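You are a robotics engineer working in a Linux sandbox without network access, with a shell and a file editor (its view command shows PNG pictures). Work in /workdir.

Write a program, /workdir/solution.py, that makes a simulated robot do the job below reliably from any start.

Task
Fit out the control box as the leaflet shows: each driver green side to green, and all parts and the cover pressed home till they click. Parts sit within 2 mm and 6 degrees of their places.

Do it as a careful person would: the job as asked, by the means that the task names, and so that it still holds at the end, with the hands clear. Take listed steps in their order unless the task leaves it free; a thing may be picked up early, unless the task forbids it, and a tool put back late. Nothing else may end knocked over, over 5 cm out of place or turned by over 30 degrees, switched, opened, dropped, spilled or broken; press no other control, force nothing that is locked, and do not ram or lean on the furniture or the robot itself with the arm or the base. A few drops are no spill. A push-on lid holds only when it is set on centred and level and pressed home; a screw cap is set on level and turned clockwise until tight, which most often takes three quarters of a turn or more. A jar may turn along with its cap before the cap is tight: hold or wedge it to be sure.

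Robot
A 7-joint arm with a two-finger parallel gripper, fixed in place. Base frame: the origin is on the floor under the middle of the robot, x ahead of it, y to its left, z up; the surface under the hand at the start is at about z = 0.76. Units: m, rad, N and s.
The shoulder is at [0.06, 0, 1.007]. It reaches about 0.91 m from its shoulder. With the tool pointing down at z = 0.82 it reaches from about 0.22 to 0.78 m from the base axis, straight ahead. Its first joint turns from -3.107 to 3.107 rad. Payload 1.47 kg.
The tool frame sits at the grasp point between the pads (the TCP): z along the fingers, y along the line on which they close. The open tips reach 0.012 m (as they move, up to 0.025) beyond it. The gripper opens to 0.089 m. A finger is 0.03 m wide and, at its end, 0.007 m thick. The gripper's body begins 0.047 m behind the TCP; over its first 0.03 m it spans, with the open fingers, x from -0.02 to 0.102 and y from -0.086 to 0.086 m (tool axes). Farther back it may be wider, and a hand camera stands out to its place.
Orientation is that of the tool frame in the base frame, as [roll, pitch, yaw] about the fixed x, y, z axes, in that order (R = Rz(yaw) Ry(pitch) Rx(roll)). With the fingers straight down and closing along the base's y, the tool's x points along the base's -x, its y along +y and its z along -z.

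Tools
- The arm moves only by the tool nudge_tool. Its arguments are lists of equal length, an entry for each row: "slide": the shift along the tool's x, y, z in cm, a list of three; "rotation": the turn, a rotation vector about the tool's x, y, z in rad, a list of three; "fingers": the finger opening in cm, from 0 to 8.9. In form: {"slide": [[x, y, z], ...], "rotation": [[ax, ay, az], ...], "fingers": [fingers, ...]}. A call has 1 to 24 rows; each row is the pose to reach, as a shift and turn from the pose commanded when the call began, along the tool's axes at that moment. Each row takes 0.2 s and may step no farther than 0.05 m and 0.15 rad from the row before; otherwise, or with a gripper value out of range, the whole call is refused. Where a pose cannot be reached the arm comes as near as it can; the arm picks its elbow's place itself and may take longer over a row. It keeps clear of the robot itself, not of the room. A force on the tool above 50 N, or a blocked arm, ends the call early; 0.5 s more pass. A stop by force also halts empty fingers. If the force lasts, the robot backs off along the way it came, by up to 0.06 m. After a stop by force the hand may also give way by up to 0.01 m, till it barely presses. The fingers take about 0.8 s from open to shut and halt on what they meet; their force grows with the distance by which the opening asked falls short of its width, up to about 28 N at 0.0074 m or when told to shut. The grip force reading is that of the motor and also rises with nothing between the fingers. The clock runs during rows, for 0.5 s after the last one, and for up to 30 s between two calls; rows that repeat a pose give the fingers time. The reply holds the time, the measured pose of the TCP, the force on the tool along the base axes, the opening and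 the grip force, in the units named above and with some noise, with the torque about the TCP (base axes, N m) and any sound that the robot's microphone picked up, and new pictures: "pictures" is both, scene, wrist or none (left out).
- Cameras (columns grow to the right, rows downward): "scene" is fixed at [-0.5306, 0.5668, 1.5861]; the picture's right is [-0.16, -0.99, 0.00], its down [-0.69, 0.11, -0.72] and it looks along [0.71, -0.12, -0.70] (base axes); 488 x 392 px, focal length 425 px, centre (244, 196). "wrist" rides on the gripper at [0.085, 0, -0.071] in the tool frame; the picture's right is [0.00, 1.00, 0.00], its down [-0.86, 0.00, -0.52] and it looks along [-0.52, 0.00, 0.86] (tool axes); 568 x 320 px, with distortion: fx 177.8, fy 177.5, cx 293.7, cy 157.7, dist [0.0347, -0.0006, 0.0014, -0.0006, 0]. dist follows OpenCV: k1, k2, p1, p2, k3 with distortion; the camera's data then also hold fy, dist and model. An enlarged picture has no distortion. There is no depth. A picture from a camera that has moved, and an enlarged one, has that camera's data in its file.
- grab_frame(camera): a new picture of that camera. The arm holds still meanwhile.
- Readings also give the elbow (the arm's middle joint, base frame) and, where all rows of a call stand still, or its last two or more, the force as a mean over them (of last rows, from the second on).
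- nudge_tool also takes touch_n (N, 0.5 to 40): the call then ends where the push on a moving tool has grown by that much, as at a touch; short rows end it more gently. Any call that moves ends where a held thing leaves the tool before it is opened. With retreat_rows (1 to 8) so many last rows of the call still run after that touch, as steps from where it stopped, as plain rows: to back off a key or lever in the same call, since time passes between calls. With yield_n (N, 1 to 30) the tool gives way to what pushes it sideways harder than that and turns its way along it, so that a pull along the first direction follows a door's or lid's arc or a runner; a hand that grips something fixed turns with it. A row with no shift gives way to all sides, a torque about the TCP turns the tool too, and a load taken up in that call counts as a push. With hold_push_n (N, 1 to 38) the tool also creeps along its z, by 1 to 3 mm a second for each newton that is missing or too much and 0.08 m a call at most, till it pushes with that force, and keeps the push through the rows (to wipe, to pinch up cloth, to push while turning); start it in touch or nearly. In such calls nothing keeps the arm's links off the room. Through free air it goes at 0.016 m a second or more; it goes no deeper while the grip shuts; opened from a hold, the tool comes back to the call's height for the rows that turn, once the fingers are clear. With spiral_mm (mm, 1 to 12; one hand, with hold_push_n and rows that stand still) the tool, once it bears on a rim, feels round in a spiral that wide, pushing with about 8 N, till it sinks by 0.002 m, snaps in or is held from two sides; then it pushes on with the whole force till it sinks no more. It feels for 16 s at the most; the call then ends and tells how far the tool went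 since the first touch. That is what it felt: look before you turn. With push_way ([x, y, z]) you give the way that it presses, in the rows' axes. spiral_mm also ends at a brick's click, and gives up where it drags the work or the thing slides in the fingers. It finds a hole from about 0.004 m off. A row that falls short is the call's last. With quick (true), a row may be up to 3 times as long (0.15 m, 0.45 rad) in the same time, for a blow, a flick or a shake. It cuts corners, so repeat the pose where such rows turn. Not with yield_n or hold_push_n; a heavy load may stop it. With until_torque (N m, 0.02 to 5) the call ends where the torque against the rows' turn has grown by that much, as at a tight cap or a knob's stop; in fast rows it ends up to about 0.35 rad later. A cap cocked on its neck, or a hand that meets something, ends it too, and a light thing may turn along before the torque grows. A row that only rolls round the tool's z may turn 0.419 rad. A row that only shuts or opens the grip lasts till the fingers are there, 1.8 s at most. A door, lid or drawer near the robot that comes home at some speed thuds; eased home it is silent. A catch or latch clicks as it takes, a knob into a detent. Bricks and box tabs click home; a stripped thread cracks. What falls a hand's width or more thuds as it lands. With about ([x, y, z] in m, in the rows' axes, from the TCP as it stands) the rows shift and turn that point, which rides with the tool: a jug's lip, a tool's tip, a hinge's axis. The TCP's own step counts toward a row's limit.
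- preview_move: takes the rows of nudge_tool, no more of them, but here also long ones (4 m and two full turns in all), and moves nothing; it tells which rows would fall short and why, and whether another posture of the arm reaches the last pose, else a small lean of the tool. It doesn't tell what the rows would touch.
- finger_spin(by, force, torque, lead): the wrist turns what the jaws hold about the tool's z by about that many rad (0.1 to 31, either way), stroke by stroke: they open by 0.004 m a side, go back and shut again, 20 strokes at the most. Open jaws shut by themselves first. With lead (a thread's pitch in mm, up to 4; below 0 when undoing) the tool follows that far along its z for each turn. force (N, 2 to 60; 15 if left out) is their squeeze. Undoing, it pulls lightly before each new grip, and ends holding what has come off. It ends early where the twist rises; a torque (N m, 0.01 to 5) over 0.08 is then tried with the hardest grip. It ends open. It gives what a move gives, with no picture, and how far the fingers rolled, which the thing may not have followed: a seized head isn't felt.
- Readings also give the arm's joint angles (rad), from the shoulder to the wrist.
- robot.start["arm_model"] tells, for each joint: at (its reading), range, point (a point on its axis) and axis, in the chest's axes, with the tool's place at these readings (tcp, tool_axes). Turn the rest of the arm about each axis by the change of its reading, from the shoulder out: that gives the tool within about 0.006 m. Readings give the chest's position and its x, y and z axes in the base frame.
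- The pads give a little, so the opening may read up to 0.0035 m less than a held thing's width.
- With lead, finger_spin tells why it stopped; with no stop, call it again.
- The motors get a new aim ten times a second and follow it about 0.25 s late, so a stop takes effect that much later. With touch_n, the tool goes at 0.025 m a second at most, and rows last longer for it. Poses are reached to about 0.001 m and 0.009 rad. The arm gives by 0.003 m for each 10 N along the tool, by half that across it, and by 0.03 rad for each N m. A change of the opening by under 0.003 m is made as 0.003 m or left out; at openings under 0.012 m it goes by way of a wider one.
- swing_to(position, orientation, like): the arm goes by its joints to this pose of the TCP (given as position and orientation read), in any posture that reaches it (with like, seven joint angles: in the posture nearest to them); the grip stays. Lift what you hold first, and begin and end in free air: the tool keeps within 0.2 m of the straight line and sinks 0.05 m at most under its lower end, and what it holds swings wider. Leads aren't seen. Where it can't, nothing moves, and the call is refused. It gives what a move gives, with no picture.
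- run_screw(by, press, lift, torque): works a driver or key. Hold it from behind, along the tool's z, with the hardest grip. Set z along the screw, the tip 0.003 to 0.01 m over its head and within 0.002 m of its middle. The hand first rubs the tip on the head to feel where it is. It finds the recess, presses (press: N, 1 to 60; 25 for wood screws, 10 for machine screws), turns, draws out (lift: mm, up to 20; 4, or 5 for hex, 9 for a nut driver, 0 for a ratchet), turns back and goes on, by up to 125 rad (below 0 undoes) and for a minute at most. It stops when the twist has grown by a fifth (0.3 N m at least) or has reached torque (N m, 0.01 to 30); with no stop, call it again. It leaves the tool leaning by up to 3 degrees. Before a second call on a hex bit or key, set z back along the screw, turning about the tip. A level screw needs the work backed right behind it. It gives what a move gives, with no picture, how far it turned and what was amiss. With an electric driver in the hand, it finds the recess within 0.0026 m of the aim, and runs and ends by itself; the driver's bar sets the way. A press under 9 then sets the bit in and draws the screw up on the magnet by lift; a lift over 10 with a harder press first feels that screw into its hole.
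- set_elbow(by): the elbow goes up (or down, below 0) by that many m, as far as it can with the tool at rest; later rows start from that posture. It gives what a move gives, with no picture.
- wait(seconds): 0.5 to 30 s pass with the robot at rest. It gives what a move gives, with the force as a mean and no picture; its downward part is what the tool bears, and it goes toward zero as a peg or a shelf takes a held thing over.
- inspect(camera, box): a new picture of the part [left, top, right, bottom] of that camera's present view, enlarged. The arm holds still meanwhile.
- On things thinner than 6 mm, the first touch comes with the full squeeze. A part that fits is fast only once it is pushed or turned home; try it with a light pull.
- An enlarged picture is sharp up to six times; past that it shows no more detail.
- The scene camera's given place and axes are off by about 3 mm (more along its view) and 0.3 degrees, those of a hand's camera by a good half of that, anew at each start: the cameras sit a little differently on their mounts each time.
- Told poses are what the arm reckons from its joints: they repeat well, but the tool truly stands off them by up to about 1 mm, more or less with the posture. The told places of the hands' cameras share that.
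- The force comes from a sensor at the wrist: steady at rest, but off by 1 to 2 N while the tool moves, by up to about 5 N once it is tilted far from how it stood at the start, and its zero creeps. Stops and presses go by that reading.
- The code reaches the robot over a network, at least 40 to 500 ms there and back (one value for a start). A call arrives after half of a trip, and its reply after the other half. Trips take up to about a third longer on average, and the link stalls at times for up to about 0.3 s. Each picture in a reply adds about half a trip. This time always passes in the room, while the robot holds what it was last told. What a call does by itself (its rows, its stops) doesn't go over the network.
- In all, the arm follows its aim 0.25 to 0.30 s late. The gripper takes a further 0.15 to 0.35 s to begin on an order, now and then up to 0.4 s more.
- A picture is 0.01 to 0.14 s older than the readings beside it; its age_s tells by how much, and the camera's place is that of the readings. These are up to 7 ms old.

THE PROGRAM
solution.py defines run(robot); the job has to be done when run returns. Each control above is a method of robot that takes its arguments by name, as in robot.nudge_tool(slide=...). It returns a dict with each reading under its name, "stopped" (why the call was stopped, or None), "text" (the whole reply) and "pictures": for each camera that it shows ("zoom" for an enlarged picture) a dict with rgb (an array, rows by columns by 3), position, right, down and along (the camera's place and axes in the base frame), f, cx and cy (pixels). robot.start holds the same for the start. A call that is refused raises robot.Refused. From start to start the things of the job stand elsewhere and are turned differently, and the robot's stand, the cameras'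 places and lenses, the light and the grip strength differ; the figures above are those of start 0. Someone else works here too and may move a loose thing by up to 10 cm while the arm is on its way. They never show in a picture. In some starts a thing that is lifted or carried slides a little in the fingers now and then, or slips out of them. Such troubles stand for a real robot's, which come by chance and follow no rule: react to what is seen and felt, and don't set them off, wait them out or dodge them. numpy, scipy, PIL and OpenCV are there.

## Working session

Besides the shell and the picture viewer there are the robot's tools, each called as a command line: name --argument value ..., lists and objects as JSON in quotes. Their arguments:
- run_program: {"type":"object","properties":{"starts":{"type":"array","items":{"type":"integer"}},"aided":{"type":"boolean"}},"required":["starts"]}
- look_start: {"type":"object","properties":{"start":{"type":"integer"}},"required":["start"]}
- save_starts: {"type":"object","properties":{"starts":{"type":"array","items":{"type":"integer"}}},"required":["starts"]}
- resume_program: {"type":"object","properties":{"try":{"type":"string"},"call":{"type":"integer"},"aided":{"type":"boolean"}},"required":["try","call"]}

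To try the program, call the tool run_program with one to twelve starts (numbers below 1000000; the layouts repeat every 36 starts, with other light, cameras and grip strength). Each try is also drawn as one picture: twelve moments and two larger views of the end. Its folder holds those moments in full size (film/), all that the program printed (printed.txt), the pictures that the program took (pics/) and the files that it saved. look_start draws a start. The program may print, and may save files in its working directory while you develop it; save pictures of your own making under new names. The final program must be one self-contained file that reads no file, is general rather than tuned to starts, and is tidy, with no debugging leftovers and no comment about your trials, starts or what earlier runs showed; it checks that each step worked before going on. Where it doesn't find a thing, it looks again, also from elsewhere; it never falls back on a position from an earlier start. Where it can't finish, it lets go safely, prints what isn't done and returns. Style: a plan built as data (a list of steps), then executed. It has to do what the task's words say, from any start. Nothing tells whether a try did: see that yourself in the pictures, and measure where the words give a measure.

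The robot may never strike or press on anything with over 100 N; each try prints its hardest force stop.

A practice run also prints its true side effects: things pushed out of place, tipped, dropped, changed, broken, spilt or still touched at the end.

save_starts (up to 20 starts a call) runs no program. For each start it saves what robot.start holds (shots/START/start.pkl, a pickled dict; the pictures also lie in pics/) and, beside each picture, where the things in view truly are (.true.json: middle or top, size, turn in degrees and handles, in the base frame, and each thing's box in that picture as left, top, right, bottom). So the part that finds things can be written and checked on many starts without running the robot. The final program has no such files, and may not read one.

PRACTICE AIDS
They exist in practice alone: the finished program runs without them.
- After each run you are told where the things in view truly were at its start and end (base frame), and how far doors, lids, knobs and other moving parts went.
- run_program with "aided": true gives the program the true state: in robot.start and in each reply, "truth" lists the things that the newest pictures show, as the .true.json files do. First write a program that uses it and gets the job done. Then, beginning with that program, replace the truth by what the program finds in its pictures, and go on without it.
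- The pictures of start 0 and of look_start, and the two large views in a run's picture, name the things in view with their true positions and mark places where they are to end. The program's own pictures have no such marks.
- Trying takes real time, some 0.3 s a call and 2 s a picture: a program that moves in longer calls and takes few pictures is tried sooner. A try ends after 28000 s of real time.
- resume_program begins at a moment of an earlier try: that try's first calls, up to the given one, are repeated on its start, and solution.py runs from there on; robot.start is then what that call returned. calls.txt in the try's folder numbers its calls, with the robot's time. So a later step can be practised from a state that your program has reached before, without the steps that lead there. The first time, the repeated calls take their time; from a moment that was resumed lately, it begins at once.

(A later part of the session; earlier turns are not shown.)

```bash
cd /workdir && cut -c1-170 runs/064_start272/log.txt | grep -n "" | sed -n '1,400p' | grep -v "examine.* 0.0[0-9] " | head -170
```

```text
1:>> look the bench over [t=0 call 0]
2:  overhang [718. 452. 891.] None
3:  overhang [902.  71. 859.] None
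4:   survey
5:stage [ 630. -400.  760.] head 0.45 edge [544.   0. 760.] cover [ 671. -143.  760.] box [704.  78. 760.] mount [ 2.   0.6 -3.4]
6:>> bring the box within reach [t=36 call 29]
7:>> fit the X driver [t=36 call 29]
8:== ck 94442_29
9:  examine [686. 256. 773.] 0.17 [688. 262. 773.] tilt 102 head -116 err 0.4,0 pic 0
10:  examine [686. 256. 773.] 0.17 [687. 263. 773.] tilt 102 head -116 err 0.6,0 pic 1
11:  examine [686. 256. 773.] 0.15 [687. 262. 774.] tilt 102 head -115 err 0.6,0 pic 2
12:  examine [695. 199. 768.] 0.43 [688. 199. 771.] tilt 96 head 22 err 1.0,-0 pic 3
13:   grasp 3.2 tip [690. 200. 769.] z [-0.12  0.33 -0.94] cam 0.3 open 30/20 cov 0.50 strain 0.0 risk 0.0 0.2 0.2
14:   gripped w 20.4 held [-2.9  0.  23.4]
15:   weight 0.16
16:  examine [ 625. -402.  767.] 0.41 [ 631. -400.  768.] tilt 102 head -155 err 0.2,0 pic 4
17:   gripped w 20.4 held [-6.4  0.  26.6]
18:     STOP stopped in row 9: the held thing left the tool; the commanded pose is  [] tip [ 630. -401.  790.] F [-0.5 -0.6 -0.1] w 0.0
19:>>   stopped in row 9: the held thing left the tool [t=164 call 88]
20:== ck 94442_92
21:  examine [ 622. -405.  771.] 0.46 [ 599. -433.  771.] tilt 120 head 75 err 0.7,1 pic 5
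22:   grasp 1.5 tip [ 600. -431.  762.] z [ 0.  0. -1.] cam -1.8 open 25/15 cov 0.94 strain 0.2 risk 0.1 0.0 0.0
23:   gripped w 15.3 held [ 2.3  0.  15.7]
24:   weight 0.20
25:  examine [ 626. -402.  768.] 0.37 [ 630. -400.  771.] tilt 120 head -153 err 1.3,1 pic 6
26:   gripped w 15.3 held [-4.  -0.  23.5]
27:  examine [ 640. -401.  771.] 0.30 [ 650. -386.  770.] tilt 95 head 74 err 0.8,0 pic 7
28:   grasp 2.5 tip [ 650. -384.  764.] z [-0.04 -0.14 -0.99] cam 1.3 open 25/15 cov 0.83 strain 0.6 risk 0.0 0.0 0.0
29:   gripped w 15.3 held [-3.2  0.  18.6]
30:   weight 0.23
31:  examine [ 625. -402.  770.] 0.34 [ 631. -400.  770.] tilt 95 head -154 err 0.9,0 pic 8
32:   gripped w 15.3 held [-4.3  0.  26.9]
33:  examine [ 640. -400.  771.] 0.43 [ 641. -399.  765.] tilt 0 head 161 err 1.1,0 pic 9
34:   grasp -2.3 tip [ 641. -399.  766.] z [-0.  0. -1.] cam 2.8 open 30/20 cov 0.90 strain 5.6 risk 0.5 0.0 0.0
35:   gripped w 20.4 held [-0.  -0.  25.1]
36:   weight 0.30
37:>>   the fingers don't hold it as they should [t=388 call 186]
38:     early touch 14.0 [-0.2  0.   0.7]
39:   put_aside
40:== ck 94442_194
41:  examine [ 640. -400.  771.] 0.33 [ 637. -400.  765.] tilt 0 head -87 err 0.9,0 pic 10
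42:   grasp -2.7 tip [ 637. -400.  766.] z [-0. -0. -1.] cam -1.5 open 30/20 cov 0.90 strain 1.2 risk 0.1 0.0 0.0
43:   gripped w 20.4 held [-0.1  0.  24.5]
44:   weight 0.20
45:   held 0.43 d [ 0.   0.1 -0.1] [-0.  -0.1  0.2] tilt 0.1/0 err [ 0. -0. -0.] pic 11
46:   box True 0.49 d [ 0.6 -0.2  0.1] [-0.   0.  -0.2]
47:   box True 0.42 d [ 0.  -0.  -0.4] [-0.  0. -0.]
48:   held 0.31 d [ 0.4 -0.  -0.8] [ 0.1 -0.1  0.3] tilt 0.3/0 err [ 0. -0. -0.] pic 12
49:   held 0.30 d [-0.   0.  -0.1] [ 0.1 -0.1 -0. ] tilt 0.4/0 err [-0. -0.  0.] pic 13
50:   rim d [ 0.4 -0.  -0.8]
51:   press (True, np.float64(6.5)) z0 793.9 0.2@4 1.1@6 1.5@8 1.4@10 1.7@12 1.8@15 2.4@18 2.9@20 3.8@21 6.7@20 side 2
52:   press (False, np.float64(0.4)) z0 802.8 0.0@3 -0.0@6 0.1@9 0.1@11 0.2@14 0.2@17 0.2@18 0.3@22 0.3@24 0.3@28 0.3@30 0.4@32 0.4@35 side 4
53:   sits True share 0.87 sup 0.38 [ 0.  0. -0.] pic 14
54:>> fit the Y driver [t=500 call 254]
55:== ck 94442_254
56:  examine [770. -24. 768.] 0.43 [776. -23. 769.] tilt 102 head 173 err 1.0,0 pic 15
57:   grasp 3.0 tip [774. -23. 766.] z [ 0.29 -0.04 -0.96] cam -0.1 open 30/20 cov 0.66 strain 0.0 risk 0.0 0.0 0.0
58:   gripped w 20.4 held [ 3.4  0.  22.6]
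59:   weight 0.44
60:  examine [ 625. -402.  767.] 0.47 [ 630. -400.  768.] tilt 102 head -155 err 0.4,0 pic 16
61:   gripped w 20.4 held [-6.4  0.  26.7]
62:  examine [ 640. -401.  771.] 0.44 [ 641. -399.  766.] tilt 0 head 69 err 0.9,0 pic 17
63:   grasp -0.8 tip [ 641. -399.  766.] z [-0.  0. -1.] cam 1.2 open 30/20 cov 0.90 strain 1.5 risk 0.0 0.0 0.0
64:   gripped w 20.4 held [-0.1 -0.  25.1]
65:   weight -0.12
66:   held 0.45 d [-0.2  0.1  0.1] [-0.1 -0.1  0.3] tilt 0.0/0 err [ 0.  1. -1.] pic 18
67:   box True 0.41 d [0.  0.  0.2] [-0.   0.   0.1]
68:   box True 0.38 d [0.  0.1 0. ] [-0.  -0.   0.1]
69:   held 0.24 d [-0.1  0.  -0.1] [ 0.1 -0.1  0.2] tilt 0.4/1 err [0. 0. 0.] pic 19
70:   held 0.29 d [0.1 0.1 0.1] [0.5 0.  0.2] tilt 0.4/1 err [0. 1. 0.] pic 20
71:   rim d [0.3 0.1 0.4]
72:   press (True, np.float64(5.2)) z0 792.7 0.4@4 0.7@5 1.2@8 2.1@9 2.8@12 3.0@13 5.6@14 side 1
73:   press (False, np.float64(0.7)) z0 803.1 0.0@2 0.1@6 0.4@7 0.5@11 0.5@14 0.5@16 0.5@19 0.6@21 0.6@25 0.6@26 0.6@30 0.7@32 0.7@36 side 3
74:   sits True share 0.86 sup 0.38 [-0.  0. -1.] pic 21
75:>> fit the Z driver [t=684 call 350]
76:== ck 94442_350
78:  examine [684. 256. 773.] 0.14 [688. 263. 774.] tilt 102 head -116 err 0.5,0 pic 23
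80:   survey
81:  examine [684. 256. 773.] 0.18 [687. 263. 773.] tilt 102 head -116 err 0.6,0 pic 25
82:  examine [684. 256. 773.] 0.16 [687. 262. 774.] tilt 102 head -115 err 0.6,0 pic 26
83:  examine [684. 256. 773.] 0.13 [687. 263. 773.] tilt 101 head -113 err 1.0,-1 pic 27
85:   survey
86:  examine [686. 257. 773.] 0.19 [687. 262. 773.] tilt 102 head -116 err 0.4,0 pic 29
87:  examine [686. 257. 773.] 0.13 [688. 262. 773.] tilt 102 head -115 err 0.3,0 pic 30
93:>>   the Z driver is nowhere to be seen [t=940 call 488]
94:== ck 94442_490
95:  examine [832. 274. 768.] 0.10 [793. 214. 772.] tilt 91 head -89 err 108.8,91 pic 36
96:  examine [674. 255. 773.] 0.17 [687. 262. 773.] tilt 101 head -113 err 0.7,-1 pic 37
97:  examine [674. 255. 773.] 0.18 [687. 263. 773.] tilt 102 head -116 err 0.5,0 pic 38
98:  examine [674. 255. 773.] 0.13 [687. 262. 773.] tilt 102 head -115 err 0.2,0 pic 39
100:   survey
101:  examine [686. 256. 773.] 0.14 [687. 262. 773.] tilt 102 head -116 err 0.3,0 pic 40
103:   survey
104:  examine [686. 257. 773.] 0.18 [687. 262. 773.] tilt 102 head -116 err 0.5,0 pic 42
105:  examine [686. 257. 773.] 0.16 [687. 263. 773.] tilt 102 head -116 err 0.6,0 pic 43
106:  examine [686. 257. 773.] 0.14 [687. 262. 773.] tilt 102 head -116 err 0.3,0 pic 44
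109:  examine [730. 204. 768.] 0.15 [687. 262. 773.] tilt 102 head -115 err 0.3,0 pic 47
112:>>   the Z driver is nowhere to be seen [t=1220 call 629]
113:== ck 94442_631
115:  examine [685. 256. 773.] 0.18 [687. 263. 773.] tilt 102 head -116 err 0.7,0 pic 49
116:  examine [685. 256. 773.] 0.18 [687. 262. 773.] tilt 102 head -116 err 0.5,0 pic 50
117:  examine [685. 256. 773.] 0.16 [687. 262. 774.] tilt 102 head -115 err 0.7,0 pic 51
119:   survey
120:  examine [ 882. -154.  768.] 0.10 [ 897. -154.  777.] tilt 116 head 160 err 322.7,116 pic 52
121:  examine [686. 256. 773.] 0.16 [687. 263. 773.] tilt 102 head -116 err 0.5,0 pic 53
122:  examine [686. 256. 773.] 0.20 [688. 263. 773.] tilt 102 head -115 err 0.4,0 pic 54
123:  examine [686. 256. 773.] 0.15 [688. 262. 773.] tilt 102 head -115 err 0.5,0 pic 55
124:   survey
125:  examine [685. 255. 773.] 0.16 [687. 262. 773.] tilt 102 head -115 err 0.3,0 pic 56
126:  examine [685. 255. 773.] 0.18 [687. 262. 773.] tilt 102 head -116 err 0.4,0 pic 57
127:  examine [685. 255. 773.] 0.15 [687. 262. 774.] tilt 102 head -115 err 0.5,0 pic 58
130:  examine [696. 202. 768.] 0.15 [688. 263. 773.] tilt 102 head -115 err 0.4,0 pic 60
131:  examine [ 834. -178.  768.] 0.12 [ 892. -201.  771.] tilt 95 head 168 err 361.7,95 pic 61
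132:  examine [666. 200. 768.] 0.14 [688. 262. 773.] tilt 102 head -115 err 0.2,0 pic 62
133:>>   the Z driver is nowhere to be seen [t=1509 call 779]
134:== ck 94442_781
135:     SIDESTEP [733. 181. 834.] [-13.  -8.   6.]
136:     SIDESTEP [733. 181. 834.] [  0. -15.   6.]
137:  examine [798. 208. 768.] 0.10 [801. 205. 768.] tilt 15 head -130 err 110.0,15 pic 63
139:  examine [684. 256. 773.] 0.11 [687. 262. 772.] tilt 103 head -116 err 0.9,1 pic 65
140:   survey
142:  examine [686. 256. 773.] 0.19 [687. 262. 773.] tilt 102 head -116 err 0.6,0 pic 66
143:  examine [686. 256. 773.] 0.13 [687. 262. 773.] tilt 102 head -116 err 0.3,0 pic 67
144:   survey
145:  examine [683. 257. 773.] 0.13 [688. 262. 773.] tilt 102 head -115 err 0.3,0 pic 68
151:>>   the Z driver is nowhere to be seen [t=1742 call 898]
152:  overhang [717. 453. 891.] None
153:  overhang [904.  67. 859.] None
154:   survey
155:stage [ 626. -400.  760.] head 0.45 edge [540.   0. 760.] cover [ 670. -145.  760.] box [704.  78. 760.] mount [ 2.   0.6 -3.3]
156:== ck 94442_925
157:  examine [686. 256. 773.] 0.21 [687. 262. 773.] tilt 102 head -116 err 0.6,0 pic 71
158:  examine [686. 256. 773.] 0.18 [687. 262. 773.] tilt 102 head -116 err 0.3,0 pic 72
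159:  examine [686. 256. 773.] 0.15 [686. 262. 774.] tilt 101 head -114 err 1.6,-1 pic 73
160:  examine [683. 257. 773.] 0.20 [687. 262. 773.] tilt 102 head -116 err 0.9,0 pic 74
161:  examine [683. 257. 773.] 0.12 [686. 263. 773.] tilt 101 head -113 err 1.3,-1 pic 75
163:   survey
165:  examine [796. 200. 768.] 0.15 [795. 198. 775.] tilt 92 head 146 err 100.8,92 pic 78
167:   survey
168:  examine [ 924. -166.  768.] 0.10 [ 910. -171.  771.] tilt 100 head 75 err 344.1,100 pic 80
169:  examine [ 876. -196.  768.] 0.12 [ 891. -203.  774.] tilt 99 head 169 err 362.4,99 pic 81
171:  examine [686. 257. 773.] 0.14 [687. 262. 773.] tilt 102 head -116 err 0.4,0 pic 83
172:>>   the Z driver is nowhere to be seen [t=2031 call 1056]
173:== ck 94442_1058
176:  examine [684. 256. 773.] 0.19 [687. 262. 773.] tilt 102 head -116 err 0.6,0 pic 86
177:  examine [684. 256. 773.] 0.20 [687. 262. 773.] tilt 102 head -115 err 0.1,0 pic 87
178:  examine [684. 256. 773.] 0.11 [687. 262. 773.] tilt 102 head -116 err 0.4,0 pic 88
179:   survey
181:  examine [726. 202. 768.] 0.19 [687. 262. 773.] tilt 102 head -116 err 0.6,0 pic 90
182:  examine [726. 202. 768.] 0.13 [687. 262. 772.] tilt 103 head -115 err 1.0,1 pic 91
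183:   survey
186:  examine [684. 257. 773.] 0.19 [687. 262. 773.] tilt 102 head -116 err 0.5,0 pic 94
187:  examine [684. 257. 773.] 0.14 [687. 262. 773.] tilt 102 head -116 err 0.4,0 pic 95
191:>>   the Z driver is nowhere to be seen [t=2312 call 1199]
192:== ck 94442_1201
194:   survey
195:  examine [684. 256. 773.] 0.18 [687. 262. 773.] tilt 102 head -115 err 0.3,0 pic 99
196:  examine [684. 256. 773.] 0.18 [687. 262. 773.] tilt 102 head -116 err 0.5,0 pic 100
199:   survey
200:  examine [ 878. -196.  768.] 0.13 [ 890. -204.  775.] tilt 100 head 168 err 363.0,100 pic 103
201:  examine [686. 257. 773.] 0.14 [687. 262. 773.] tilt 102 head -116 err 0.1,0 pic 104
206:>>   the Z driver is nowhere to be seen [t=2552 call 1318]
207:== ck 94442_1320
211:   survey
214:   survey
216:  examine [686. 257. 773.] 0.18 [687. 262. 776.] tilt 101 head -116 err 2.8,-1 pic 110
217:  examine [686. 257. 773.] 0.10 [687. 262. 773.] tilt 102 head -116 err 0.5,0 pic 111
219:  examine [ 876. -198.  768.] 0.13 [ 892. -203.  771.] tilt 120 head 172 err 364.2,120 pic 113
220:  examine [ 834. -178.  768.] 0.15 [ 889. -203.  777.] tilt 102 head 169 err 361.9,102 pic 114
222:>>   the Z driver is nowhere to be seen [t=2786 call 1437]
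```

```bash
cd /workdir && cut -c1-170 runs/064_start276/log.txt | grep -n "" | grep -v "examine.* 0.0[0-9] " | sed -n '55,230p'
```

```text
55:  examine [561. -36. 767.] 0.50 [557. -46. 769.] tilt 102 head 31 err 1.0,0 pic 15
56:   grasp 0.4 tip [560. -45. 761.] z [ 0.  0. -1.] cam 0.5 open 30/20 cov 0.93 strain 0.0 risk 0.0 0.0 0.0
57:   gripped w 20.4 held [-2.8  0.  17.8]
58:   weight 0.27
59:  examine [ 573. -442.  767.] 0.50 [ 578. -440.  768.] tilt 102 head -164 err 0.5,0 pic 16
60:   gripped w 20.4 held [-6.4  0.  26.6]
61:  examine [ 588. -441.  771.] 0.47 [ 588. -441.  765.] tilt 0 head 61 err 0.5,0 pic 17
62:   grasp -1.0 tip [ 588. -441.  766.] z [-0.  0. -1.] cam -2.1 open 30/20 cov 0.90 strain 0.2 risk 0.0 0.0 0.0
63:   gripped w 20.4 held [ 0.3  0.  24.8]
64:   weight 0.12
65:   held 0.45 d [ 0.3 -0.1 -0.3] [0.3 0.  0. ] tilt 0.0/0 err [-0.  1.  1.] pic 18
66:   box True 0.44 d [0.4 0.3 0.2] [-0.  -0.   0.2]
67:   box True 0.39 d [ 0.  -0.1 -0.3] [-0. -0. -0.]
68:   held 0.37 d [ 0.2 -0.  -0.3] [-0.2  0.  -0. ] tilt 0.2/0 err [-1.  0. -1.] pic 19
69:   held 0.32 d [ 0.2  0.  -0.2] [ 0.   0.  -0.1] tilt 0.3/0 err [-1.  0. -0.] pic 20
70:   rim d [-0.1 -0.   0.2]
71:   press (True, np.float64(5.5)) z0 792.7 0.4@5 0.8@7 1.8@9 1.8@12 3.0@14 5.9@13 side 3
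72:   press (False, np.float64(0.5)) z0 802.7 0.0@4 -0.0@8 0.1@10 0.2@14 0.3@17 0.3@20 0.4@23 0.4@27 0.4@29 0.4@32 0.5@36 side 3
73:   sits True share 0.88 sup 0.29 [ 0. -1. -1.] pic 21
74:>> fit the extruder driver [t=619 call 326]
75:== ck 09557_326
76:  examine [684. -20. 768.] 0.42 [690. -22. 768.] tilt 102 head 177 err 0.6,0 pic 22
77:   grasp 0.9 tip [687. -22. 761.] z [ 0.  0. -1.] cam -0.0 open 30/20 cov 0.85 strain 0.0 risk 0.0 0.0 0.0
78:   gripped w 20.4 held [ 1.7  0.  19.2]
79:   weight 0.27
80:  examine [ 573. -442.  767.] 0.53 [ 578. -441.  767.] tilt 102 head -163 err 1.1,0 pic 23
81:   gripped w 20.4 held [-6.7  0.  26. ]
82:  examine [ 588. -440.  771.] 0.53 [ 588. -439.  766.] tilt 0 head 63 err 0.6,0 pic 24
83:   grasp -3.0 tip [ 588. -439.  766.] z [ 0.  0. -1.] cam -2.0 open 30/20 cov 0.90 strain 0.1 risk 0.0 0.0 0.0
84:   gripped w 20.4 held [ 0.6  0.  25.1]
85:   weight 0.33
86:   held 0.44 d [ 0.2 -0.1 -0. ] [ 0.3  0.1 -0. ] tilt 0.2/0 err [ 0. -0. -0.] pic 25
87:   box True 0.47 d [-0.2  0.1  0.1] [-0. -0. -0.]
88:   box True 0.42 d [ 0.  -0.1 -0.2] [-0. -0. -0.]
89:   held 0.36 d [ 0.2  0.  -0.3] [0.  0.2 0.1] tilt 0.2/0 err [-0.  1. -1.] pic 26
90:   held 0.34 d [ 0.2 -0.  -0.2] [-0.1  0.1 -0.1] tilt 0.3/1 err [-0.  1. -0.] pic 27
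91:   rim d [ 0. -0. -0.]
92:     STOP stopped in row 3: the force on the tool passed its limit at 50 N (the  ['heard: snap'] tip [580.  40. 787.] F [ 0.76 -0.24 15.04] w 20.400000000000002
93:   press (True, np.float64(5.6)) z0 793.4 0.7@5 1.1@7 1.3@10 2.8@11 3.3@14 6.3@15 side 3
94:   press (False, np.float64(0.4)) z0 802.6 0.1@4 0.1@8 0.2@10 0.2@15 0.3@17 0.3@21 0.3@24 0.4@28 0.4@31 0.4@34 0.5@38 side 3
95:   sits True share 0.86 sup 0.28 [ 1. -1. -0.] pic 28
96:>> fit the 10 A fuse [t=793 call 418]
97:== ck 09557_418
98:  examine [682. 239. 773.] 0.61 [686. 243. 766.] tilt 86 head -116 err 0.9,-1 pic 29
99:   grasp 11.2 tip [686. 245. 776.] z [ 0.3   0.61 -0.73] cam 1.1 open 29/19 cov 0.18 strain 0.2 risk 0.0 0.0 0.0
100:   shove 4.8 tip [654. 241. 766.] z [ 0.  0. -1.] cam -0.0 open 0 [32.  0.  0.] risk 0.0 0.0 0.0
101:   SHOVE [686. 243. 766.] -> [714. 240. 767.] z [ 0. -0. -1.]
102:  examine [714. 240. 767.] 0.61 [703. 247. 762.] tilt 86 head -89 err 0.9,-1 pic 30
103:   grasp 14.5 tip [711. 244. 762.] z [ 0.   -0.07 -1.  ] cam 0.0 open 23/18 cov 0.23 strain 1.0 risk 0.0 2.7 0.0
104:   shove 5.6 tip [703. 217. 761.] z [ 0.  0. -1.] cam 1.6 open 0 [ 0. 18.  0.] risk 0.0 0.0 0.0
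105:   SHOVE [703. 247. 762.] -> [703. 259. 762.] z [ 0.01  0.01 -1.  ]
106:  examine [703. 259. 762.] 0.71 [703. 261. 762.] tilt 86 head -90 err 0.2,-1 pic 31
107:   grasp 9.4 tip [711. 258. 762.] z [-0.   -0.07 -1.  ] cam -0.0 open 23/18 cov 0.33 strain 1.5 risk 0.0 0.0 0.0
108:>>   the fingers don't hold it as they should [t=878 call 457]
109:== ck 09557_459
110:  examine [703. 258. 762.] 0.57 [703. 281. 761.] tilt 86 head -90 err 0.4,-1 pic 32
111:   shove 7.4 tip [703. 251. 761.] z [ 0.  0. -1.] cam 1.6 open 0 [ 0. 18.  0.] risk 0.1 0.0 0.0
112:   SHOVE [703. 281. 761.] -> [703. 292. 762.] z [ 0.  0. -1.]
113:  examine [703. 292. 762.] 0.70 [703. 296. 762.] tilt 86 head -90 err 1.0,-1 pic 33
114:   shove 7.2 tip [703. 320. 765.] z [ 0.    0.3  -0.96] cam -1.6 open 0 [ -0. -18.   0.] risk 0.0 0.0 0.0
115:   SHOVE [703. 296. 762.] -> [703. 277. 762.] z [ 0.    0.29 -0.96]
116:  examine [703. 277. 762.] 0.52 [704. 287. 762.] tilt 86 head -90 err 0.6,-1 pic 34
117:   shove 7.3 tip [704. 311. 765.] z [ 0.    0.3  -0.96] cam -1.6 open 0 [ -0. -18.   0.] risk 0.0 0.0 0.0
118:   SHOVE [704. 287. 762.] -> [704. 268. 762.] z [ 0.01  0.29 -0.96]
119:  examine [704. 268. 762.] 0.58 [703. 278. 762.] tilt 86 head -90 err 0.7,-1 pic 35
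120:   shove 6.3 tip [703. 248. 761.] z [ 0.  0. -1.] cam 1.6 open 0 [ 0. 18.  0.] risk 0.0 0.0 0.0
121:   SHOVE [703. 278. 762.] -> [704. 289. 761.] z [ 0. -0. -1.]
122:  examine [704. 289. 761.] 0.68 [703. 292. 761.] tilt 86 head -90 err 1.0,-1 pic 36
123:   shove 8.1 tip [703. 262. 761.] z [ 0.  0. -1.] cam -1.6 open 0 [ 0. 18.  0.] risk 0.2 0.2 0.0
124:   SHOVE [703. 292. 761.] -> [703. 304. 761.] z [ 0.   -0.01 -1.  ]
125:  examine [703. 304. 761.] 0.74 [703. 308. 761.] tilt 86 head -90 err 1.2,-1 pic 37
126:   shove 9.0 tip [703. 331. 765.] z [ 0.    0.3  -0.96] cam -1.6 open 0 [ -0. -32.   0.] risk 0.0 0.0 0.0
127:   SHOVE [703. 308. 761.] -> [704. 274. 762.] z [-0.    0.3  -0.95]
128:  examine [704. 274. 762.] 0.54 [704. 285. 761.] tilt 86 head -90 err 0.4,-1 pic 38
129:   shove 7.8 tip [704. 308. 765.] z [ 0.    0.3  -0.96] cam 1.6 open 0 [ -0. -18.   0.] risk 0.0 0.0 0.0
130:     SIDESTEP [704. 308. 797.] [13. -8.  6.]
131:   SHOVE [704. 285. 761.] -> [704. 266. 762.] z [-0.    0.3  -0.95]
132:  examine [704. 266. 762.] 0.57 [704. 276. 762.] tilt 86 head -90 err 0.4,-1 pic 39
133:   shove 6.8 tip [704. 246. 761.] z [ 0.  0. -1.] cam 1.6 open 0 [ 0. 18.  0.] risk 0.0 0.0 0.0
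134:   SHOVE [704. 276. 762.] -> [704. 287. 762.] z [-0.  0. -1.]
135:  examine [704. 287. 762.] 0.73 [704. 290. 762.] tilt 86 head -91 err 0.2,-1 pic 40
136:>>   the 10 A fuse won't stay upright [t=1180 call 588]
137:== ck 09557_590
138:  examine [704. 287. 762.] 0.55 [704. 291. 761.] tilt 86 head -91 err 0.4,-1 pic 41
139:   shove 7.9 tip [712. 310. 767.] z [ 0.39 -0.   -0.92] cam -0.0 open 9 [ -0. -18.   0.] risk 0.3 0.0 0.0
140:   SHOVE [704. 291. 761.] -> [703. 272. 762.] z [ 0.39 -0.   -0.92]
141:  examine [703. 272. 762.] 0.57 [704. 281. 762.] tilt 86 head -88 err 1.0,-1 pic 42
142:   shove 6.5 tip [704. 305. 765.] z [ 0.    0.3  -0.96] cam 1.6 open 0 [ -0. -18.   0.] risk 0.0 0.0 0.0
143:   SHOVE [704. 281. 762.] -> [704. 262. 762.] z [-0.    0.3  -0.95]
144:  examine [704. 262. 762.] 0.58 [704. 272. 762.] tilt 86 head -90 err 0.3,-1 pic 43
145:   shove 5.9 tip [704. 242. 761.] z [ 0.  0. -1.] cam 1.6 open 0 [ 0. 18.  0.] risk 0.0 0.0 0.0
146:   SHOVE [704. 272. 762.] -> [704. 283. 762.] z [-0.01 -0.   -1.  ]
147:  examine [704. 283. 762.] 0.75 [704. 286. 761.] tilt 86 head -90 err 0.6,-1 pic 44
148:   shove 7.1 tip [704. 310. 765.] z [ 0.    0.3  -0.96] cam -1.6 open 0 [ -0. -18.   0.] risk 0.0 0.0 0.0
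149:   SHOVE [704. 286. 761.] -> [704. 269. 762.] z [-0.    0.29 -0.96]
150:  examine [704. 269. 762.] 0.54 [703. 278. 761.] tilt 86 head -90 err 1.3,-1 pic 45
151:   shove 6.9 tip [703. 248. 761.] z [ 0.  0. -1.] cam 1.6 open 0 [ 0. 18.  0.] risk 0.0 0.0 0.0
152:   SHOVE [703. 278. 761.] -> [703. 289. 761.] z [ 0.   -0.01 -1.  ]
153:  examine [703. 289. 761.] 0.76 [703. 292. 761.] tilt 86 head -90 err 1.2,-1 pic 46
154:   shove 7.8 tip [711. 312. 767.] z [ 0.39 -0.   -0.92] cam -0.0 open 9 [ -0. -18.   0.] risk 0.3 0.0 0.0
155:   SHOVE [703. 292. 761.] -> [704. 274. 761.] z [ 0.39  0.01 -0.92]
156:  examine [704. 274. 761.] 0.76 [703. 277. 761.] tilt 86 head -86 err 0.9,-1 pic 47
157:   shove 6.6 tip [703. 246. 761.] z [ 0.  0. -1.] cam 1.6 open 0 [ 0. 18.  0.] risk 0.0 0.0 0.0
158:   SHOVE [703. 277. 761.] -> [703. 288. 761.] z [-0.  0. -1.]
159:  examine [703. 288. 761.] 0.72 [704. 291. 761.] tilt 86 head -90 err 0.9,-1 pic 48
160:   shove 8.2 tip [710. 310. 767.] z [ 0.38  0.1  -0.92] cam 0.3 open 0 [  5. -17.   0.] risk 0.2 0.0 0.0
161:   SHOVE [704. 291. 761.] -> [708. 274. 761.] z [ 0.38  0.1  -0.92]
162:  examine [708. 274. 761.] 0.53 [706. 283. 761.] tilt 86 head -89 err 0.4,-1 pic 49
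163:>>   the 10 A fuse won't stay upright [t=1451 call 711]
164:== ck 09557_713
165:  examine [706. 279. 762.] 0.55 [706. 283. 762.] tilt 86 head -89 err 0.3,-1 pic 50
166:   shove 6.3 tip [706. 306. 765.] z [ 0.    0.3  -0.96] cam -1.6 open 9 [ -0. -18.   0.] risk 0.0 0.0 0.0
167:   SHOVE [706. 283. 762.] -> [706. 264. 762.] z [-0.    0.29 -0.96]
168:  examine [706. 264. 762.] 0.73 [706. 268. 761.] tilt 86 head -90 err 0.5,-1 pic 51
169:   shove 6.1 tip [706. 238. 761.] z [ 0.  0. -1.] cam 1.6 open 0 [ 0. 18.  0.] risk 0.0 0.0 0.0
170:   SHOVE [706. 268. 761.] -> [706. 280. 762.] z [ 0.   -0.01 -1.  ]
171:  examine [706. 280. 762.] 0.66 [706. 283. 761.] tilt 86 head -90 err 0.7,-1 pic 52
172:   shove 7.7 tip [711. 306. 767.] z [ 0.38  0.1  -0.92] cam 0.3 open 9 [  5. -17.   0.] risk 0.2 0.0 0.0
173:   SHOVE [706. 283. 761.] -> [710. 264. 761.] z [ 0.38  0.1  -0.92]
174:  examine [710. 264. 761.] 0.50 [707. 273. 761.] tilt 86 head -85 err 0.7,-1 pic 53
175:   shove 4.9 tip [707. 242. 761.] z [ 0.  0. -1.] cam 1.6 open 9 [ 0. 18.  0.] risk 0.0 0.0 0.0
176:   SHOVE [707. 273. 761.] -> [707. 285. 762.] z [ 0.  0. -1.]
177:  examine [707. 285. 762.] 0.67 [709. 287. 761.] tilt 86 head -90 err 1.0,-1 pic 54
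178:   shove 5.5 tip [709. 311. 765.] z [ 0.    0.3  -0.96] cam -1.6 open 9 [ -0. -18.   0.] risk 0.0 0.0 0.0
179:   SHOVE [709. 287. 761.] -> [709. 269. 762.] z [-0.    0.3  -0.96]
180:  examine [709. 269. 762.] 0.50 [711. 276. 761.] tilt 86 head -94 err 0.8,-1 pic 55
181:   shove 4.7 tip [710. 245. 761.] z [ 0.  0. -1.] cam 1.6 open 9 [ 0. 18.  0.] risk 0.0 0.0 0.0
182:   SHOVE [711. 276. 761.] -> [710. 287. 761.] z [ 0.  0. -1.]
183:  examine [710. 287. 761.] 0.63 [710. 290. 761.] tilt 86 head -90 err 0.8,-1 pic 56
184:   shove 6.1 tip [710. 314. 765.] z [ 0.    0.3  -0.96] cam -1.6 open 9 [ -0. -18.   0.] risk 0.0 0.0 0.0
185:   SHOVE [710. 290. 761.] -> [710. 272. 762.] z [-0.    0.3  -0.95]
186:  examine [710. 272. 762.] 0.50 [708. 280. 761.] tilt 86 head -81 err 1.1,-1 pic 57
187:   shove 5.5 tip [709. 305. 765.] z [ 0.    0.3  -0.96] cam 1.6 open 9 [ -0. -18.   0.] risk 0.0 0.0 0.0
188:     SIDESTEP [709. 305. 797.] [  8. -13.   6.]
189:   SHOVE [708. 280. 761.] -> [709. 262. 761.] z [ 0.    0.3  -0.96]
190:  examine [709. 262. 761.] 0.57 [707. 271. 761.] tilt 86 head -81 err 0.8,-1 pic 58
191:>>   the 10 A fuse won't stay upright [t=1744 call 839]
192:  overhang [623. 599. 891.] None
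193:  overhang [851.  17. 859.] None
194:   survey
195:stage [ 578. -440.  760.] head 0.30 edge [492.   0. 760.] cover [ 671. -191.  760.] box [622.  71. 760.] mount [ 1.2  1.  -2.3]
196:== ck 09557_866
197:  examine [707. 267. 762.] 0.54 [707. 271. 762.] tilt 86 head -81 err 0.8,-1 pic 59
198:   shove 5.0 tip [707. 240. 761.] z [ 0.  0. -1.] cam 1.6 open 9 [ 0. 18.  0.] risk 0.0 0.0 0.0
199:   SHOVE [707. 271. 762.] -> [708. 282. 761.] z [ 0.    0.01 -1.  ]
200:  examine [708. 282. 761.] 0.60 [708. 285. 761.] tilt 86 head -90 err 0.8,-1 pic 60
201:   shove 5.7 tip [708. 308. 765.] z [ 0.    0.3  -0.96] cam -1.6 open 9 [ -0. -18.   0.] risk 0.0 0.0 0.0
202:   SHOVE [708. 285. 761.] -> [709. 266. 762.] z [ 0.    0.3  -0.95]
203:  examine [709. 266. 762.] 0.70 [709. 271. 762.] tilt 86 head -90 err 0.8,-1 pic 61
204:   shove 4.8 tip [709. 241. 761.] z [ 0.  0. -1.] cam 1.6 open 9 [ 0. 18.  0.] risk 0.0 0.0 0.0
205:   SHOVE [709. 271. 762.] -> [709. 283. 761.] z [ 0.  0. -1.]
206:  examine [709. 283. 761.] 0.67 [708. 287. 761.] tilt 86 head -90 err 1.1,-1 pic 62
207:   shove 6.4 tip [708. 311. 765.] z [ 0.    0.3  -0.96] cam -1.6 open 9 [ -0. -18.   0.] risk 0.0 0.0 0.0
208:   SHOVE [708. 287. 761.] -> [708. 268. 761.] z [-0.    0.3  -0.96]
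209:  examine [708. 268. 761.] 0.68 [708. 272. 761.] tilt 86 head -90 err 1.2,-1 pic 63
210:   shove 5.2 tip [708. 242. 761.] z [ 0.  0. -1.] cam 1.6 open 9 [ 0. 18.  0.] risk 0.0 0.0 0.0
211:   SHOVE [708. 272. 761.] -> [708. 284. 761.] z [ 0. -0. -1.]
212:  examine [708. 284. 761.] 0.66 [708. 287. 761.] tilt 86 head -90 err 0.4,-1 pic 64
213:   shove 5.8 tip [708. 311. 765.] z [ 0.    0.3  -0.96] cam -1.6 open 9 [ -0. -18.   0.] risk 0.0 0.0 0.0
214:   SHOVE [708. 287. 761.] -> [708. 269. 762.] z [ 0.01  0.29 -0.96]
215:  examine [708. 269. 762.] 0.65 [708. 273. 762.] tilt 86 head -90 err 0.7,-1 pic 65
216:   shove 4.9 tip [708. 243. 761.] z [ 0.  0. -1.] cam 1.6 open 9 [ 0. 18.  0.] risk 0.0 0.0 0.0
217:   SHOVE [708. 273. 762.] -> [708. 284. 762.] z [ 0.  0. -1.]
218:  examine [708. 284. 762.] 0.64 [708. 288. 761.] tilt 86 head -90 err 0.7,-1 pic 66
219:   shove 5.9 tip [708. 312. 765.] z [ 0.    0.3  -0.96] cam -1.6 open 9 [ -0. -18.   0.] risk 0.0 0.0 0.0
220:   SHOVE [708. 288. 761.] -> [708. 270. 762.] z [-0.    0.29 -0.96]
221:  examine [708. 270. 762.] 0.72 [708. 275. 761.] tilt 86 head -90 err 0.9,-1 pic 67
222:>>   the 10 A fuse won't stay upright [t=2067 call 992]
223:== ck 09557_994
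224:  examine [708. 272. 762.] 0.54 [708. 275. 762.] tilt 86 head -90 err 0.8,-1 pic 68
225:   shove 4.8 tip [708. 245. 761.] z [ 0.  0. -1.] cam 1.6 open 9 [ 0. 18.  0.] risk 0.0 0.0 0.0
226:   SHOVE [708. 275. 762.] -> [708. 287. 762.] z [-0. -0. -1.]
227:  examine [708. 287. 762.] 0.62 [708. 290. 761.] tilt 86 head -91 err 0.9,-1 pic 69
228:   shove 5.9 tip [707. 314. 765.] z [ 0.    0.3  -0.96] cam -1.6 open 9 [ -0. -18.   0.] risk 0.0 0.0 0.0
229:   SHOVE [708. 290. 761.] -> [707. 272. 762.] z [ 0.    0.3  -0.96]
230:  examine [707. 272. 762.] 0.50 [707. 278. 762.] tilt 86 head -90 err 0.8,-1 pic 70
```

```bash
cd /workdir && cut -c1-170 runs/064_start276/log.txt | grep -n "" | grep -v "examine.* 0.0[0-9] " | sed -n '231,300p'; cut -c1-170 runs/064_start272/log.txt | grep -n "" | grep -v "examine.* 0.[01][0-9] " | sed -n '130,215p'
```

```text
231:   shove 5.4 tip [707. 249. 761.] z [ 0.  0. -1.] cam 1.6 open 9 [ 0. 18.  0.] risk 0.2 0.0 0.0
232:   SHOVE [707. 278. 762.] -> [707. 290. 762.] z [-0.   -0.01 -1.  ]
233:  examine [707. 290. 762.] 0.66 [707. 293. 761.] tilt 86 head -91 err 1.2,-1 pic 71
234:   shove 6.4 tip [707. 317. 765.] z [ 0.    0.3  -0.96] cam -1.6 open 9 [ -0. -18.   0.] risk 0.0 0.0 0.0
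235:   SHOVE [707. 293. 761.] -> [708. 274. 761.] z [ 0.    0.29 -0.96]
236:  examine [708. 274. 761.] 0.54 [708. 281. 762.] tilt 86 head -90 err 0.4,-1 pic 72
237:   shove 5.9 tip [708. 305. 765.] z [ 0.    0.3  -0.96] cam 1.6 open 9 [ -0. -18.   0.] risk 0.0 0.0 0.0
238:     SIDESTEP [708. 305. 797.] [  8. -13.   6.]
239:   SHOVE [708. 281. 762.] -> [707. 263. 762.] z [-0.    0.29 -0.96]
240:  examine [707. 263. 762.] 0.59 [703. 272. 762.] tilt 86 head -85 err 0.3,-1 pic 73
241:   grasp 14.5 tip [711. 269. 762.] z [ 0.01 -0.07 -1.  ] cam 0.1 open 23/18 cov 0.24 strain 1.7 risk 2.7 0.0 0.0
242:     STOP stopped in row 2: the held thing left the tool; the commanded pose is  [] tip [711. 269. 764.] F [-0.35 -0.88  2.46] w 0.0
243:>>   stopped in row 2: the held thing left the tool [t=2273 call 1082]
244:== ck 09557_1084
245:  examine [703. 268. 762.] 0.50 [703. 301. 762.] tilt 86 head -92 err 0.5,-1 pic 74
246:   shove 7.9 tip [703. 325. 765.] z [ 0.    0.3  -0.96] cam -1.6 open 0 [ -0. -32.   0.] risk 0.0 0.0 0.0
247:   SHOVE [703. 301. 762.] -> [702. 267. 762.] z [ 0.01  0.3  -0.95]
248:  examine [702. 267. 762.] 0.58 [703. 278. 762.] tilt 86 head -90 err 1.1,-1 pic 75
249:   shove 6.9 tip [703. 248. 761.] z [ 0.  0. -1.] cam 1.6 open 0 [ 0. 18.  0.] risk 0.1 0.0 0.0
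250:   SHOVE [703. 278. 762.] -> [703. 289. 762.] z [ 0.  0. -1.]
251:  examine [703. 289. 762.] 0.70 [703. 292. 762.] tilt 86 head -90 err 0.7,-1 pic 76
252:   shove 7.0 tip [703. 316. 765.] z [ 0.    0.3  -0.96] cam -1.6 open 0 [ -0. -18.   0.] risk 0.0 0.0 0.0
253:   SHOVE [703. 292. 762.] -> [703. 274. 762.] z [ 0.    0.29 -0.96]
254:  examine [703. 274. 762.] 0.54 [703. 284. 761.] tilt 86 head -90 err 1.2,-1 pic 77
255:   shove 7.4 tip [703. 254. 761.] z [ 0.  0. -1.] cam 1.6 open 0 [ 0. 18.  0.] risk 0.3 0.0 0.0
256:   SHOVE [703. 284. 761.] -> [703. 295. 761.] z [-0.  0. -1.]
257:  examine [703. 295. 761.] 0.76 [703. 299. 761.] tilt 86 head -90 err 1.4,-1 pic 78
258:   shove 7.7 tip [703. 269. 761.] z [ 0.  0. -1.] cam -1.6 open 0 [ 0. 18.  0.] risk 0.5 0.0 0.0
259:   SHOVE [703. 299. 761.] -> [703. 310. 762.] z [ 0.   -0.01 -1.  ]
260:  examine [703. 310. 762.] 0.65 [703. 313. 761.] tilt 86 head -91 err 1.3,-1 pic 79
261:   shove 9.0 tip [703. 337. 765.] z [ 0.    0.3  -0.96] cam -1.6 open 0 [ -0. -32.   0.] risk 0.1 0.0 0.0
262:   SHOVE [703. 313. 761.] -> [703. 280. 762.] z [-0.    0.3  -0.96]
263:  examine [703. 280. 762.] 0.55 [704. 289. 761.] tilt 86 head -91 err 0.4,-1 pic 80
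264:   shove 7.7 tip [704. 313. 765.] z [ 0.    0.3  -0.96] cam -1.6 open 0 [ -0. -18.   0.] risk 0.0 0.0 0.0
265:   SHOVE [704. 289. 761.] -> [704. 271. 762.] z [-0.    0.3  -0.95]
266:  examine [704. 271. 762.] 0.52 [704. 280. 761.] tilt 86 head -91 err 0.6,-1 pic 81
267:   shove 7.6 tip [704. 250. 761.] z [ 0.  0. -1.] cam 1.6 open 0 [ 0. 18.  0.] risk 0.1 0.0 0.0
268:   SHOVE [704. 280. 761.] -> [704. 292. 762.] z [-0. -0. -1.]
269:  examine [704. 292. 762.] 0.64 [704. 295. 762.] tilt 86 head -91 err 0.5,-1 pic 82
270:>>   the 10 A fuse won't stay upright [t=2578 call 1214]
271:== ck 09557_1216
272:  examine [704. 291. 762.] 0.55 [704. 295. 762.] tilt 86 head -90 err 0.6,-1 pic 83
273:   grasp 22.7 tip [708. 291. 762.] z [-0.   -0.07 -1.  ] cam 3.1 open 23/18 cov 0.17 strain 54.7 risk 9.8 0.0 0.0
274:     STOP stopped in row 3: the held thing left the tool; the commanded pose is  [] tip [708. 292. 761.] F [ 0.12 -0.55  1.67] w 0.0
275:>>   stopped in row 3: the held thing left the tool [t=2610 call 1229]
276:  overhang [622. 600. 891.] None
277:  overhang [852.  18. 859.] None
278:   survey
279:stage [ 578. -440.  760.] head 0.30 edge [492.   0. 760.] cover [ 671. -191.  760.] box [622.  71. 760.] mount [ 1.4  0.9 -2.2]
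280:== ck 09557_1257
281:  examine [704. 291. 762.] 0.52 [706. 326. 762.] tilt 86 head -91 err 0.7,-1 pic 84
282:   shove 7.7 tip [697. 344. 767.] z [ 0.28  0.28 -0.92] cam 0.8 open 0 [ 12. -12.   0.] risk 4.6 0.0 0.0
283:     SIDESTEP [697. 344. 799.] [  0. -30.  12.]
284:   SHOVE [706. 326. 762.] -> [717. 313. 762.] z [ 0.28  0.27 -0.92]
285:  examine [717. 313. 762.] 0.52 [714. 320. 762.] tilt 86 head -91 err 0.5,-1 pic 85
286:   grasp 5.6 tip [714. 321. 763.] z [ 0.    0.15 -0.99] cam -1.6 open 24/19 cov 0.49 strain 2.1 risk 0.1 0.0 0.0
287:   gripped w 19.2 held [ 1.8 -0.  24.8]
288:   weight 0.20
289:  examine [ 575. -441.  762.] 0.69 [ 579. -440.  762.] tilt 86 head -163 err 0.7,-1 pic 86
290:   gripped w 19.2 held [-11.7  -0.   30.2]
291:   held 0.16 d [-0.  -0.2 -0. ] [-0.1  0.  -0.1] tilt 0.1/1 err [-0.  0.  0.] pic 87
292:   box True 0.32 d [ 0.2  0.2 -0.2] [ 0.  -0.   0.1]
293:   box True 0.29 d [-0.3 -0.1  0.2] [ 0.  0. -0.]
294:   held 0.18 d [ 0.   0.  -0.1] [-0.1 -0.1 -0.1] tilt 0.2/1 err [ 0.  0. -1.] pic 88
295:   held 0.32 d [-0.2 -0.  -0. ] [-0.   0.1 -0. ] tilt 0.2/1 err [-0. -0. -0.] pic 89
296:   rim d [ 0.2 -0.   0.2]
297:   press (True, np.float64(6.3)) z0 797.3 0.6@5 1.1@7 1.6@10 1.9@12 3.0@13 3.1@16 3.8@19 6.9@17 side 3
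298:   press (False, np.float64(0.6)) z0 798.3 -0.0@4 0.1@8 0.2@10 0.3@14 0.4@16 0.4@18 0.5@22 0.5@24 0.6@28 0.6@30 0.6@34 side 2
299:   sits True share 0.95 sup 0.39 [ 1.  0. -0.] pic 90
300:>> fit the 20 A fuse [t=2823 call 1352]
256:  examine [686. 257. 773.] 0.23 [687. 262. 773.] tilt 102 head -116 err 0.2,0 pic 133
263:>>   the Z driver is nowhere to be seen [t=3351 call 1747]
264:== ck 94442_1749
268:   survey
271:   survey
272:  examine [686. 257. 773.] 0.20 [687. 262. 773.] tilt 102 head -116 err 0.2,0 pic 143
279:>>   the Z driver is nowhere to be seen [t=3588 call 1870]
280:== ck 94442_1872
284:   survey
287:   survey
288:  examine [666. 200. 768.] 0.20 [687. 262. 773.] tilt 102 head -115 err 0.4,0 pic 152
297:>>   the Z driver is nowhere to be seen [t=3852 call 2006]
298:  overhang [717. 451. 891.] None
299:  overhang [902.  67. 859.] None
300:   survey
301:stage [ 626. -400.  760.] head 0.45 edge [540.   0. 760.] cover [ 669. -146.  760.] box [704.  78. 760.] mount [ 2.2  0.9 -3.3]
302:== ck 94442_2033
303:     SIDESTEP [808. 183. 834.] [  0. -50.  20.]
304:     SIDESTEP [808. 184. 835.] [-43. -25.  20.]
308:   survey
309:  examine [686. 256. 773.] 0.28 [687. 262. 773.] tilt 102 head -115 err 0.5,0 pic 162
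310:   grasp 53.9 tip [686. 260. 775.] z [ 0.24  0.51 -0.83] cam 1.1 open 30/20 cov 0.35 strain 0.1 risk 0.0 48.1 48.1
311:   shove 93.7 tip [699. 292. 779.] z [ 0.12  0.46 -0.88] cam 1.3 open 9 [-23. -85.   0.] risk 0.0 59.9 59.9
312:     SIDESTEP [686. 260. 809.] [-80.   0.  32.]
313:   gripped w 20.4 held [ 1.4  0.  27.3]
314:   weight -0.13
315:     SIDESTEP [686. 259. 789.] [-40. -69.  32.]
316:  examine [ 621. -403.  767.] 0.42 [ 626. -400.  768.] tilt 102 head -155 err 0.2,0 pic 163
317:   gripped w 20.4 held [-6.1  0.  26.2]
318:  examine [ 636. -400.  771.] 0.48 [ 636. -400.  765.] tilt 0 head 70 err 0.6,0 pic 164
319:   grasp -0.8 tip [ 636. -400.  766.] z [-0.  0. -1.] cam -1.9 open 30/20 cov 0.90 strain 1.2 risk 0.0 0.0 0.0
320:   gripped w 20.4 held [ 0.2  0.  24.9]
321:   weight 0.07
322:   held 0.46 d [ 0.1 -0.1 -0.7] [-0.1  0.4  0.1] tilt 0.5/0 err [-0.  0. -0.] pic 165
323:   box True 0.50 d [ 0.3 -0.3  0.1] [-0.   0.   0.1]
324:   box True 0.48 d [-0.  -0.   0.1] [-0. -0. -0.]
325:   held 0.41 d [ 0.1  0.  -0.1] [0.1 0.1 0.2] tilt 0.2/1 err [ 0. -0. -0.] pic 166
326:   held 0.39 d [ 0.1  0.  -0.1] [ 0.3 -0.   0.1] tilt 0.2/1 err [ 0. -1. -0.] pic 167
327:   rim d [-0.8  0.   1. ]
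328:   press (True, np.float64(5.9)) z0 793.7 0.5@2 1.1@4 1.5@7 1.6@9 1.8@11 2.0@13 2.9@16 2.9@18 3.0@22 6.4@19 side 2
329:   press (False, np.float64(1.1)) z0 803.4 0.1@1 0.2@5 0.2@7 0.3@10 0.5@12 0.9@14 1.0@18 1.0@20 1.0@23 1.1@25 1.1@28 1.1@30 1.1@32 1.2@36 side 3
330:   sits True share 0.84 sup 0.22 [-0. -0. -1.] pic 168
331:>> fit the extruder driver [t=4152 call 2168]
332:== ck 94442_2168
333:  examine [578. 330. 768.] 0.43 [582. 325. 769.] tilt 102 head 136 err 0.6,0 pic 169
334:   grasp 0.4 tip [580. 327. 761.] z [ 0.  0. -1.] cam -0.8 open 30/20 cov 0.93 strain 0.1 risk 0.0 0.0 0.0
335:   shove 10.0 tip [565. 355. 761.] z [ 0.  0. -1.] cam 0.5 open 9 [  9. -15.   0.] risk 0.0 0.0 0.0
336:   SHOVE [582. 325. 769.] -> [584. 315. 768.] z [-0.  0. -1.]
337:  examine [584. 315. 768.] 0.44 [590. 313. 768.] tilt 102 head 135 err 0.8,0 pic 170
338:   grasp 0.8 tip [588. 314. 761.] z [ 0.  0. -1.] cam -0.8 open 30/20 cov 0.87 strain 0.1 risk 0.0 0.0 0.0
339:   gripped w 20.4 held [ 2.2 -0.  18.2]
340:   weight 0.31
341:     carried up to 121 cpu 1.7
342:  examine [ 621. -402.  767.] 0.50 [ 626. -399.  768.] tilt 102 head -154 err 0.2,0 pic 171
343:   gripped w 20.4 held [-6.5  0.  26.4]
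344:  examine [ 636. -400.  771.] 0.53 [ 637. -400.  766.] tilt 0 head 72 err 0.8,0 pic 172
345:   grasp -2.8 tip [ 637. -400.  766.] z [-0.  0. -1.] cam -1.9 open 30/20 cov 0.90 strain 1.2 risk 0.0 0.0 0.0
346:   gripped w 20.4 held [-0.3 -0.  25.2]
347:   weight 0.23
348:   held 0.51 d [ 0.1  0.  -0.4] [-0.   0.3  0.3] tilt 0.4/0 err [ 0. -0. -0.] pic 173
349:   box True 0.51 d [0.3 0.1 0.2] [-0. -0.  0.]
350:   box True 0.49 d [-0.  -0.  -0.2] [-0.1 -0.  -0.1]
351:   held 0.45 d [ 0.1 -0.  -0.2] [-0.1  0.3 -0. ] tilt 0.5/0 err [ 0. -0. -1.] pic 174
352:   held 0.42 d [ 0.2  0.  -0.2] [ 0.2  0.2 -0. ] tilt 0.4/1 err [-0. -0. -0.] pic 175
353:   rim d [-0.5  0.   0.6]
354:   press (True, np.float64(5.9)) z0 793.5 0.3@3 0.8@4 1.1@7 1.3@9 2.1@11 2.2@14 2.3@16 6.2@14 side 2
355:   sits True share 0.87 sup 0.35 [ 0.  0. -1.] pic 176
356:>> fit the 10 A fuse [t=4360 call 2266]
357:== ck 94442_2266
358:  examine [590. 152. 768.] 0.54 [593. 157. 762.] tilt 86 head -133 err 0.3,-1 pic 177
359:   grasp 1.9 tip [589. 152. 761.] z [ 0.  0. -1.] cam 0.8 open 29/19 cov 0.70 strain 0.0 risk 0.0 0.0 0.0
360:   gripped w 19.2 held [ 6.1  0.  23.4]
361:   weight 0.05
362:  examine [ 623. -402.  762.] 0.67 [ 626. -400.  762.] tilt 86 head -155 err 0.6,-1 pic 178
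363:   gripped w 19.2 held [-12.3   0.   30.6]
364:     STOP stopped in row 12: the held thing left the tool; the commanded pose is [] tip [ 670. -176.  835.] F [-0.5 -0.4 -1.5] w 0.0
365:>>   stopped in row 12: the held thing left the tool [t=4439 call 2303]
366:== ck 94442_2307
367:  examine [ 658. -171.  769.] 0.51 [ 661. -219.  762.] tilt 86 head -65 err 0.5,-1 pic 179
368:   grasp 8.9 tip [ 660. -233.  761.] z [ 0.  0. -1.] cam -1.8 open 34/24 cov 0.39 strain 0.2 risk 0.0 1.0 0.0
369:   gripped w 24.0 held [-13.1   4.   23. ]
370:   weight 0.29
371:  examine [ 623. -401.  762.] 0.67 [ 626. -400.  762.] tilt 86 head -155 err 0.7,-1 pic 180
372:   gripped w 19.2 held [-12.3  -0.   30.3]
373:   held 0.45 d [-0.1 -0.  -0.6] [-0.   0.3 -0. ] tilt 0.2/2 err [ 1.  1. -1.] pic 181
374:   box True 0.38 d [-0.3  0.6 -0.2] [0.  0.  0.2]
```

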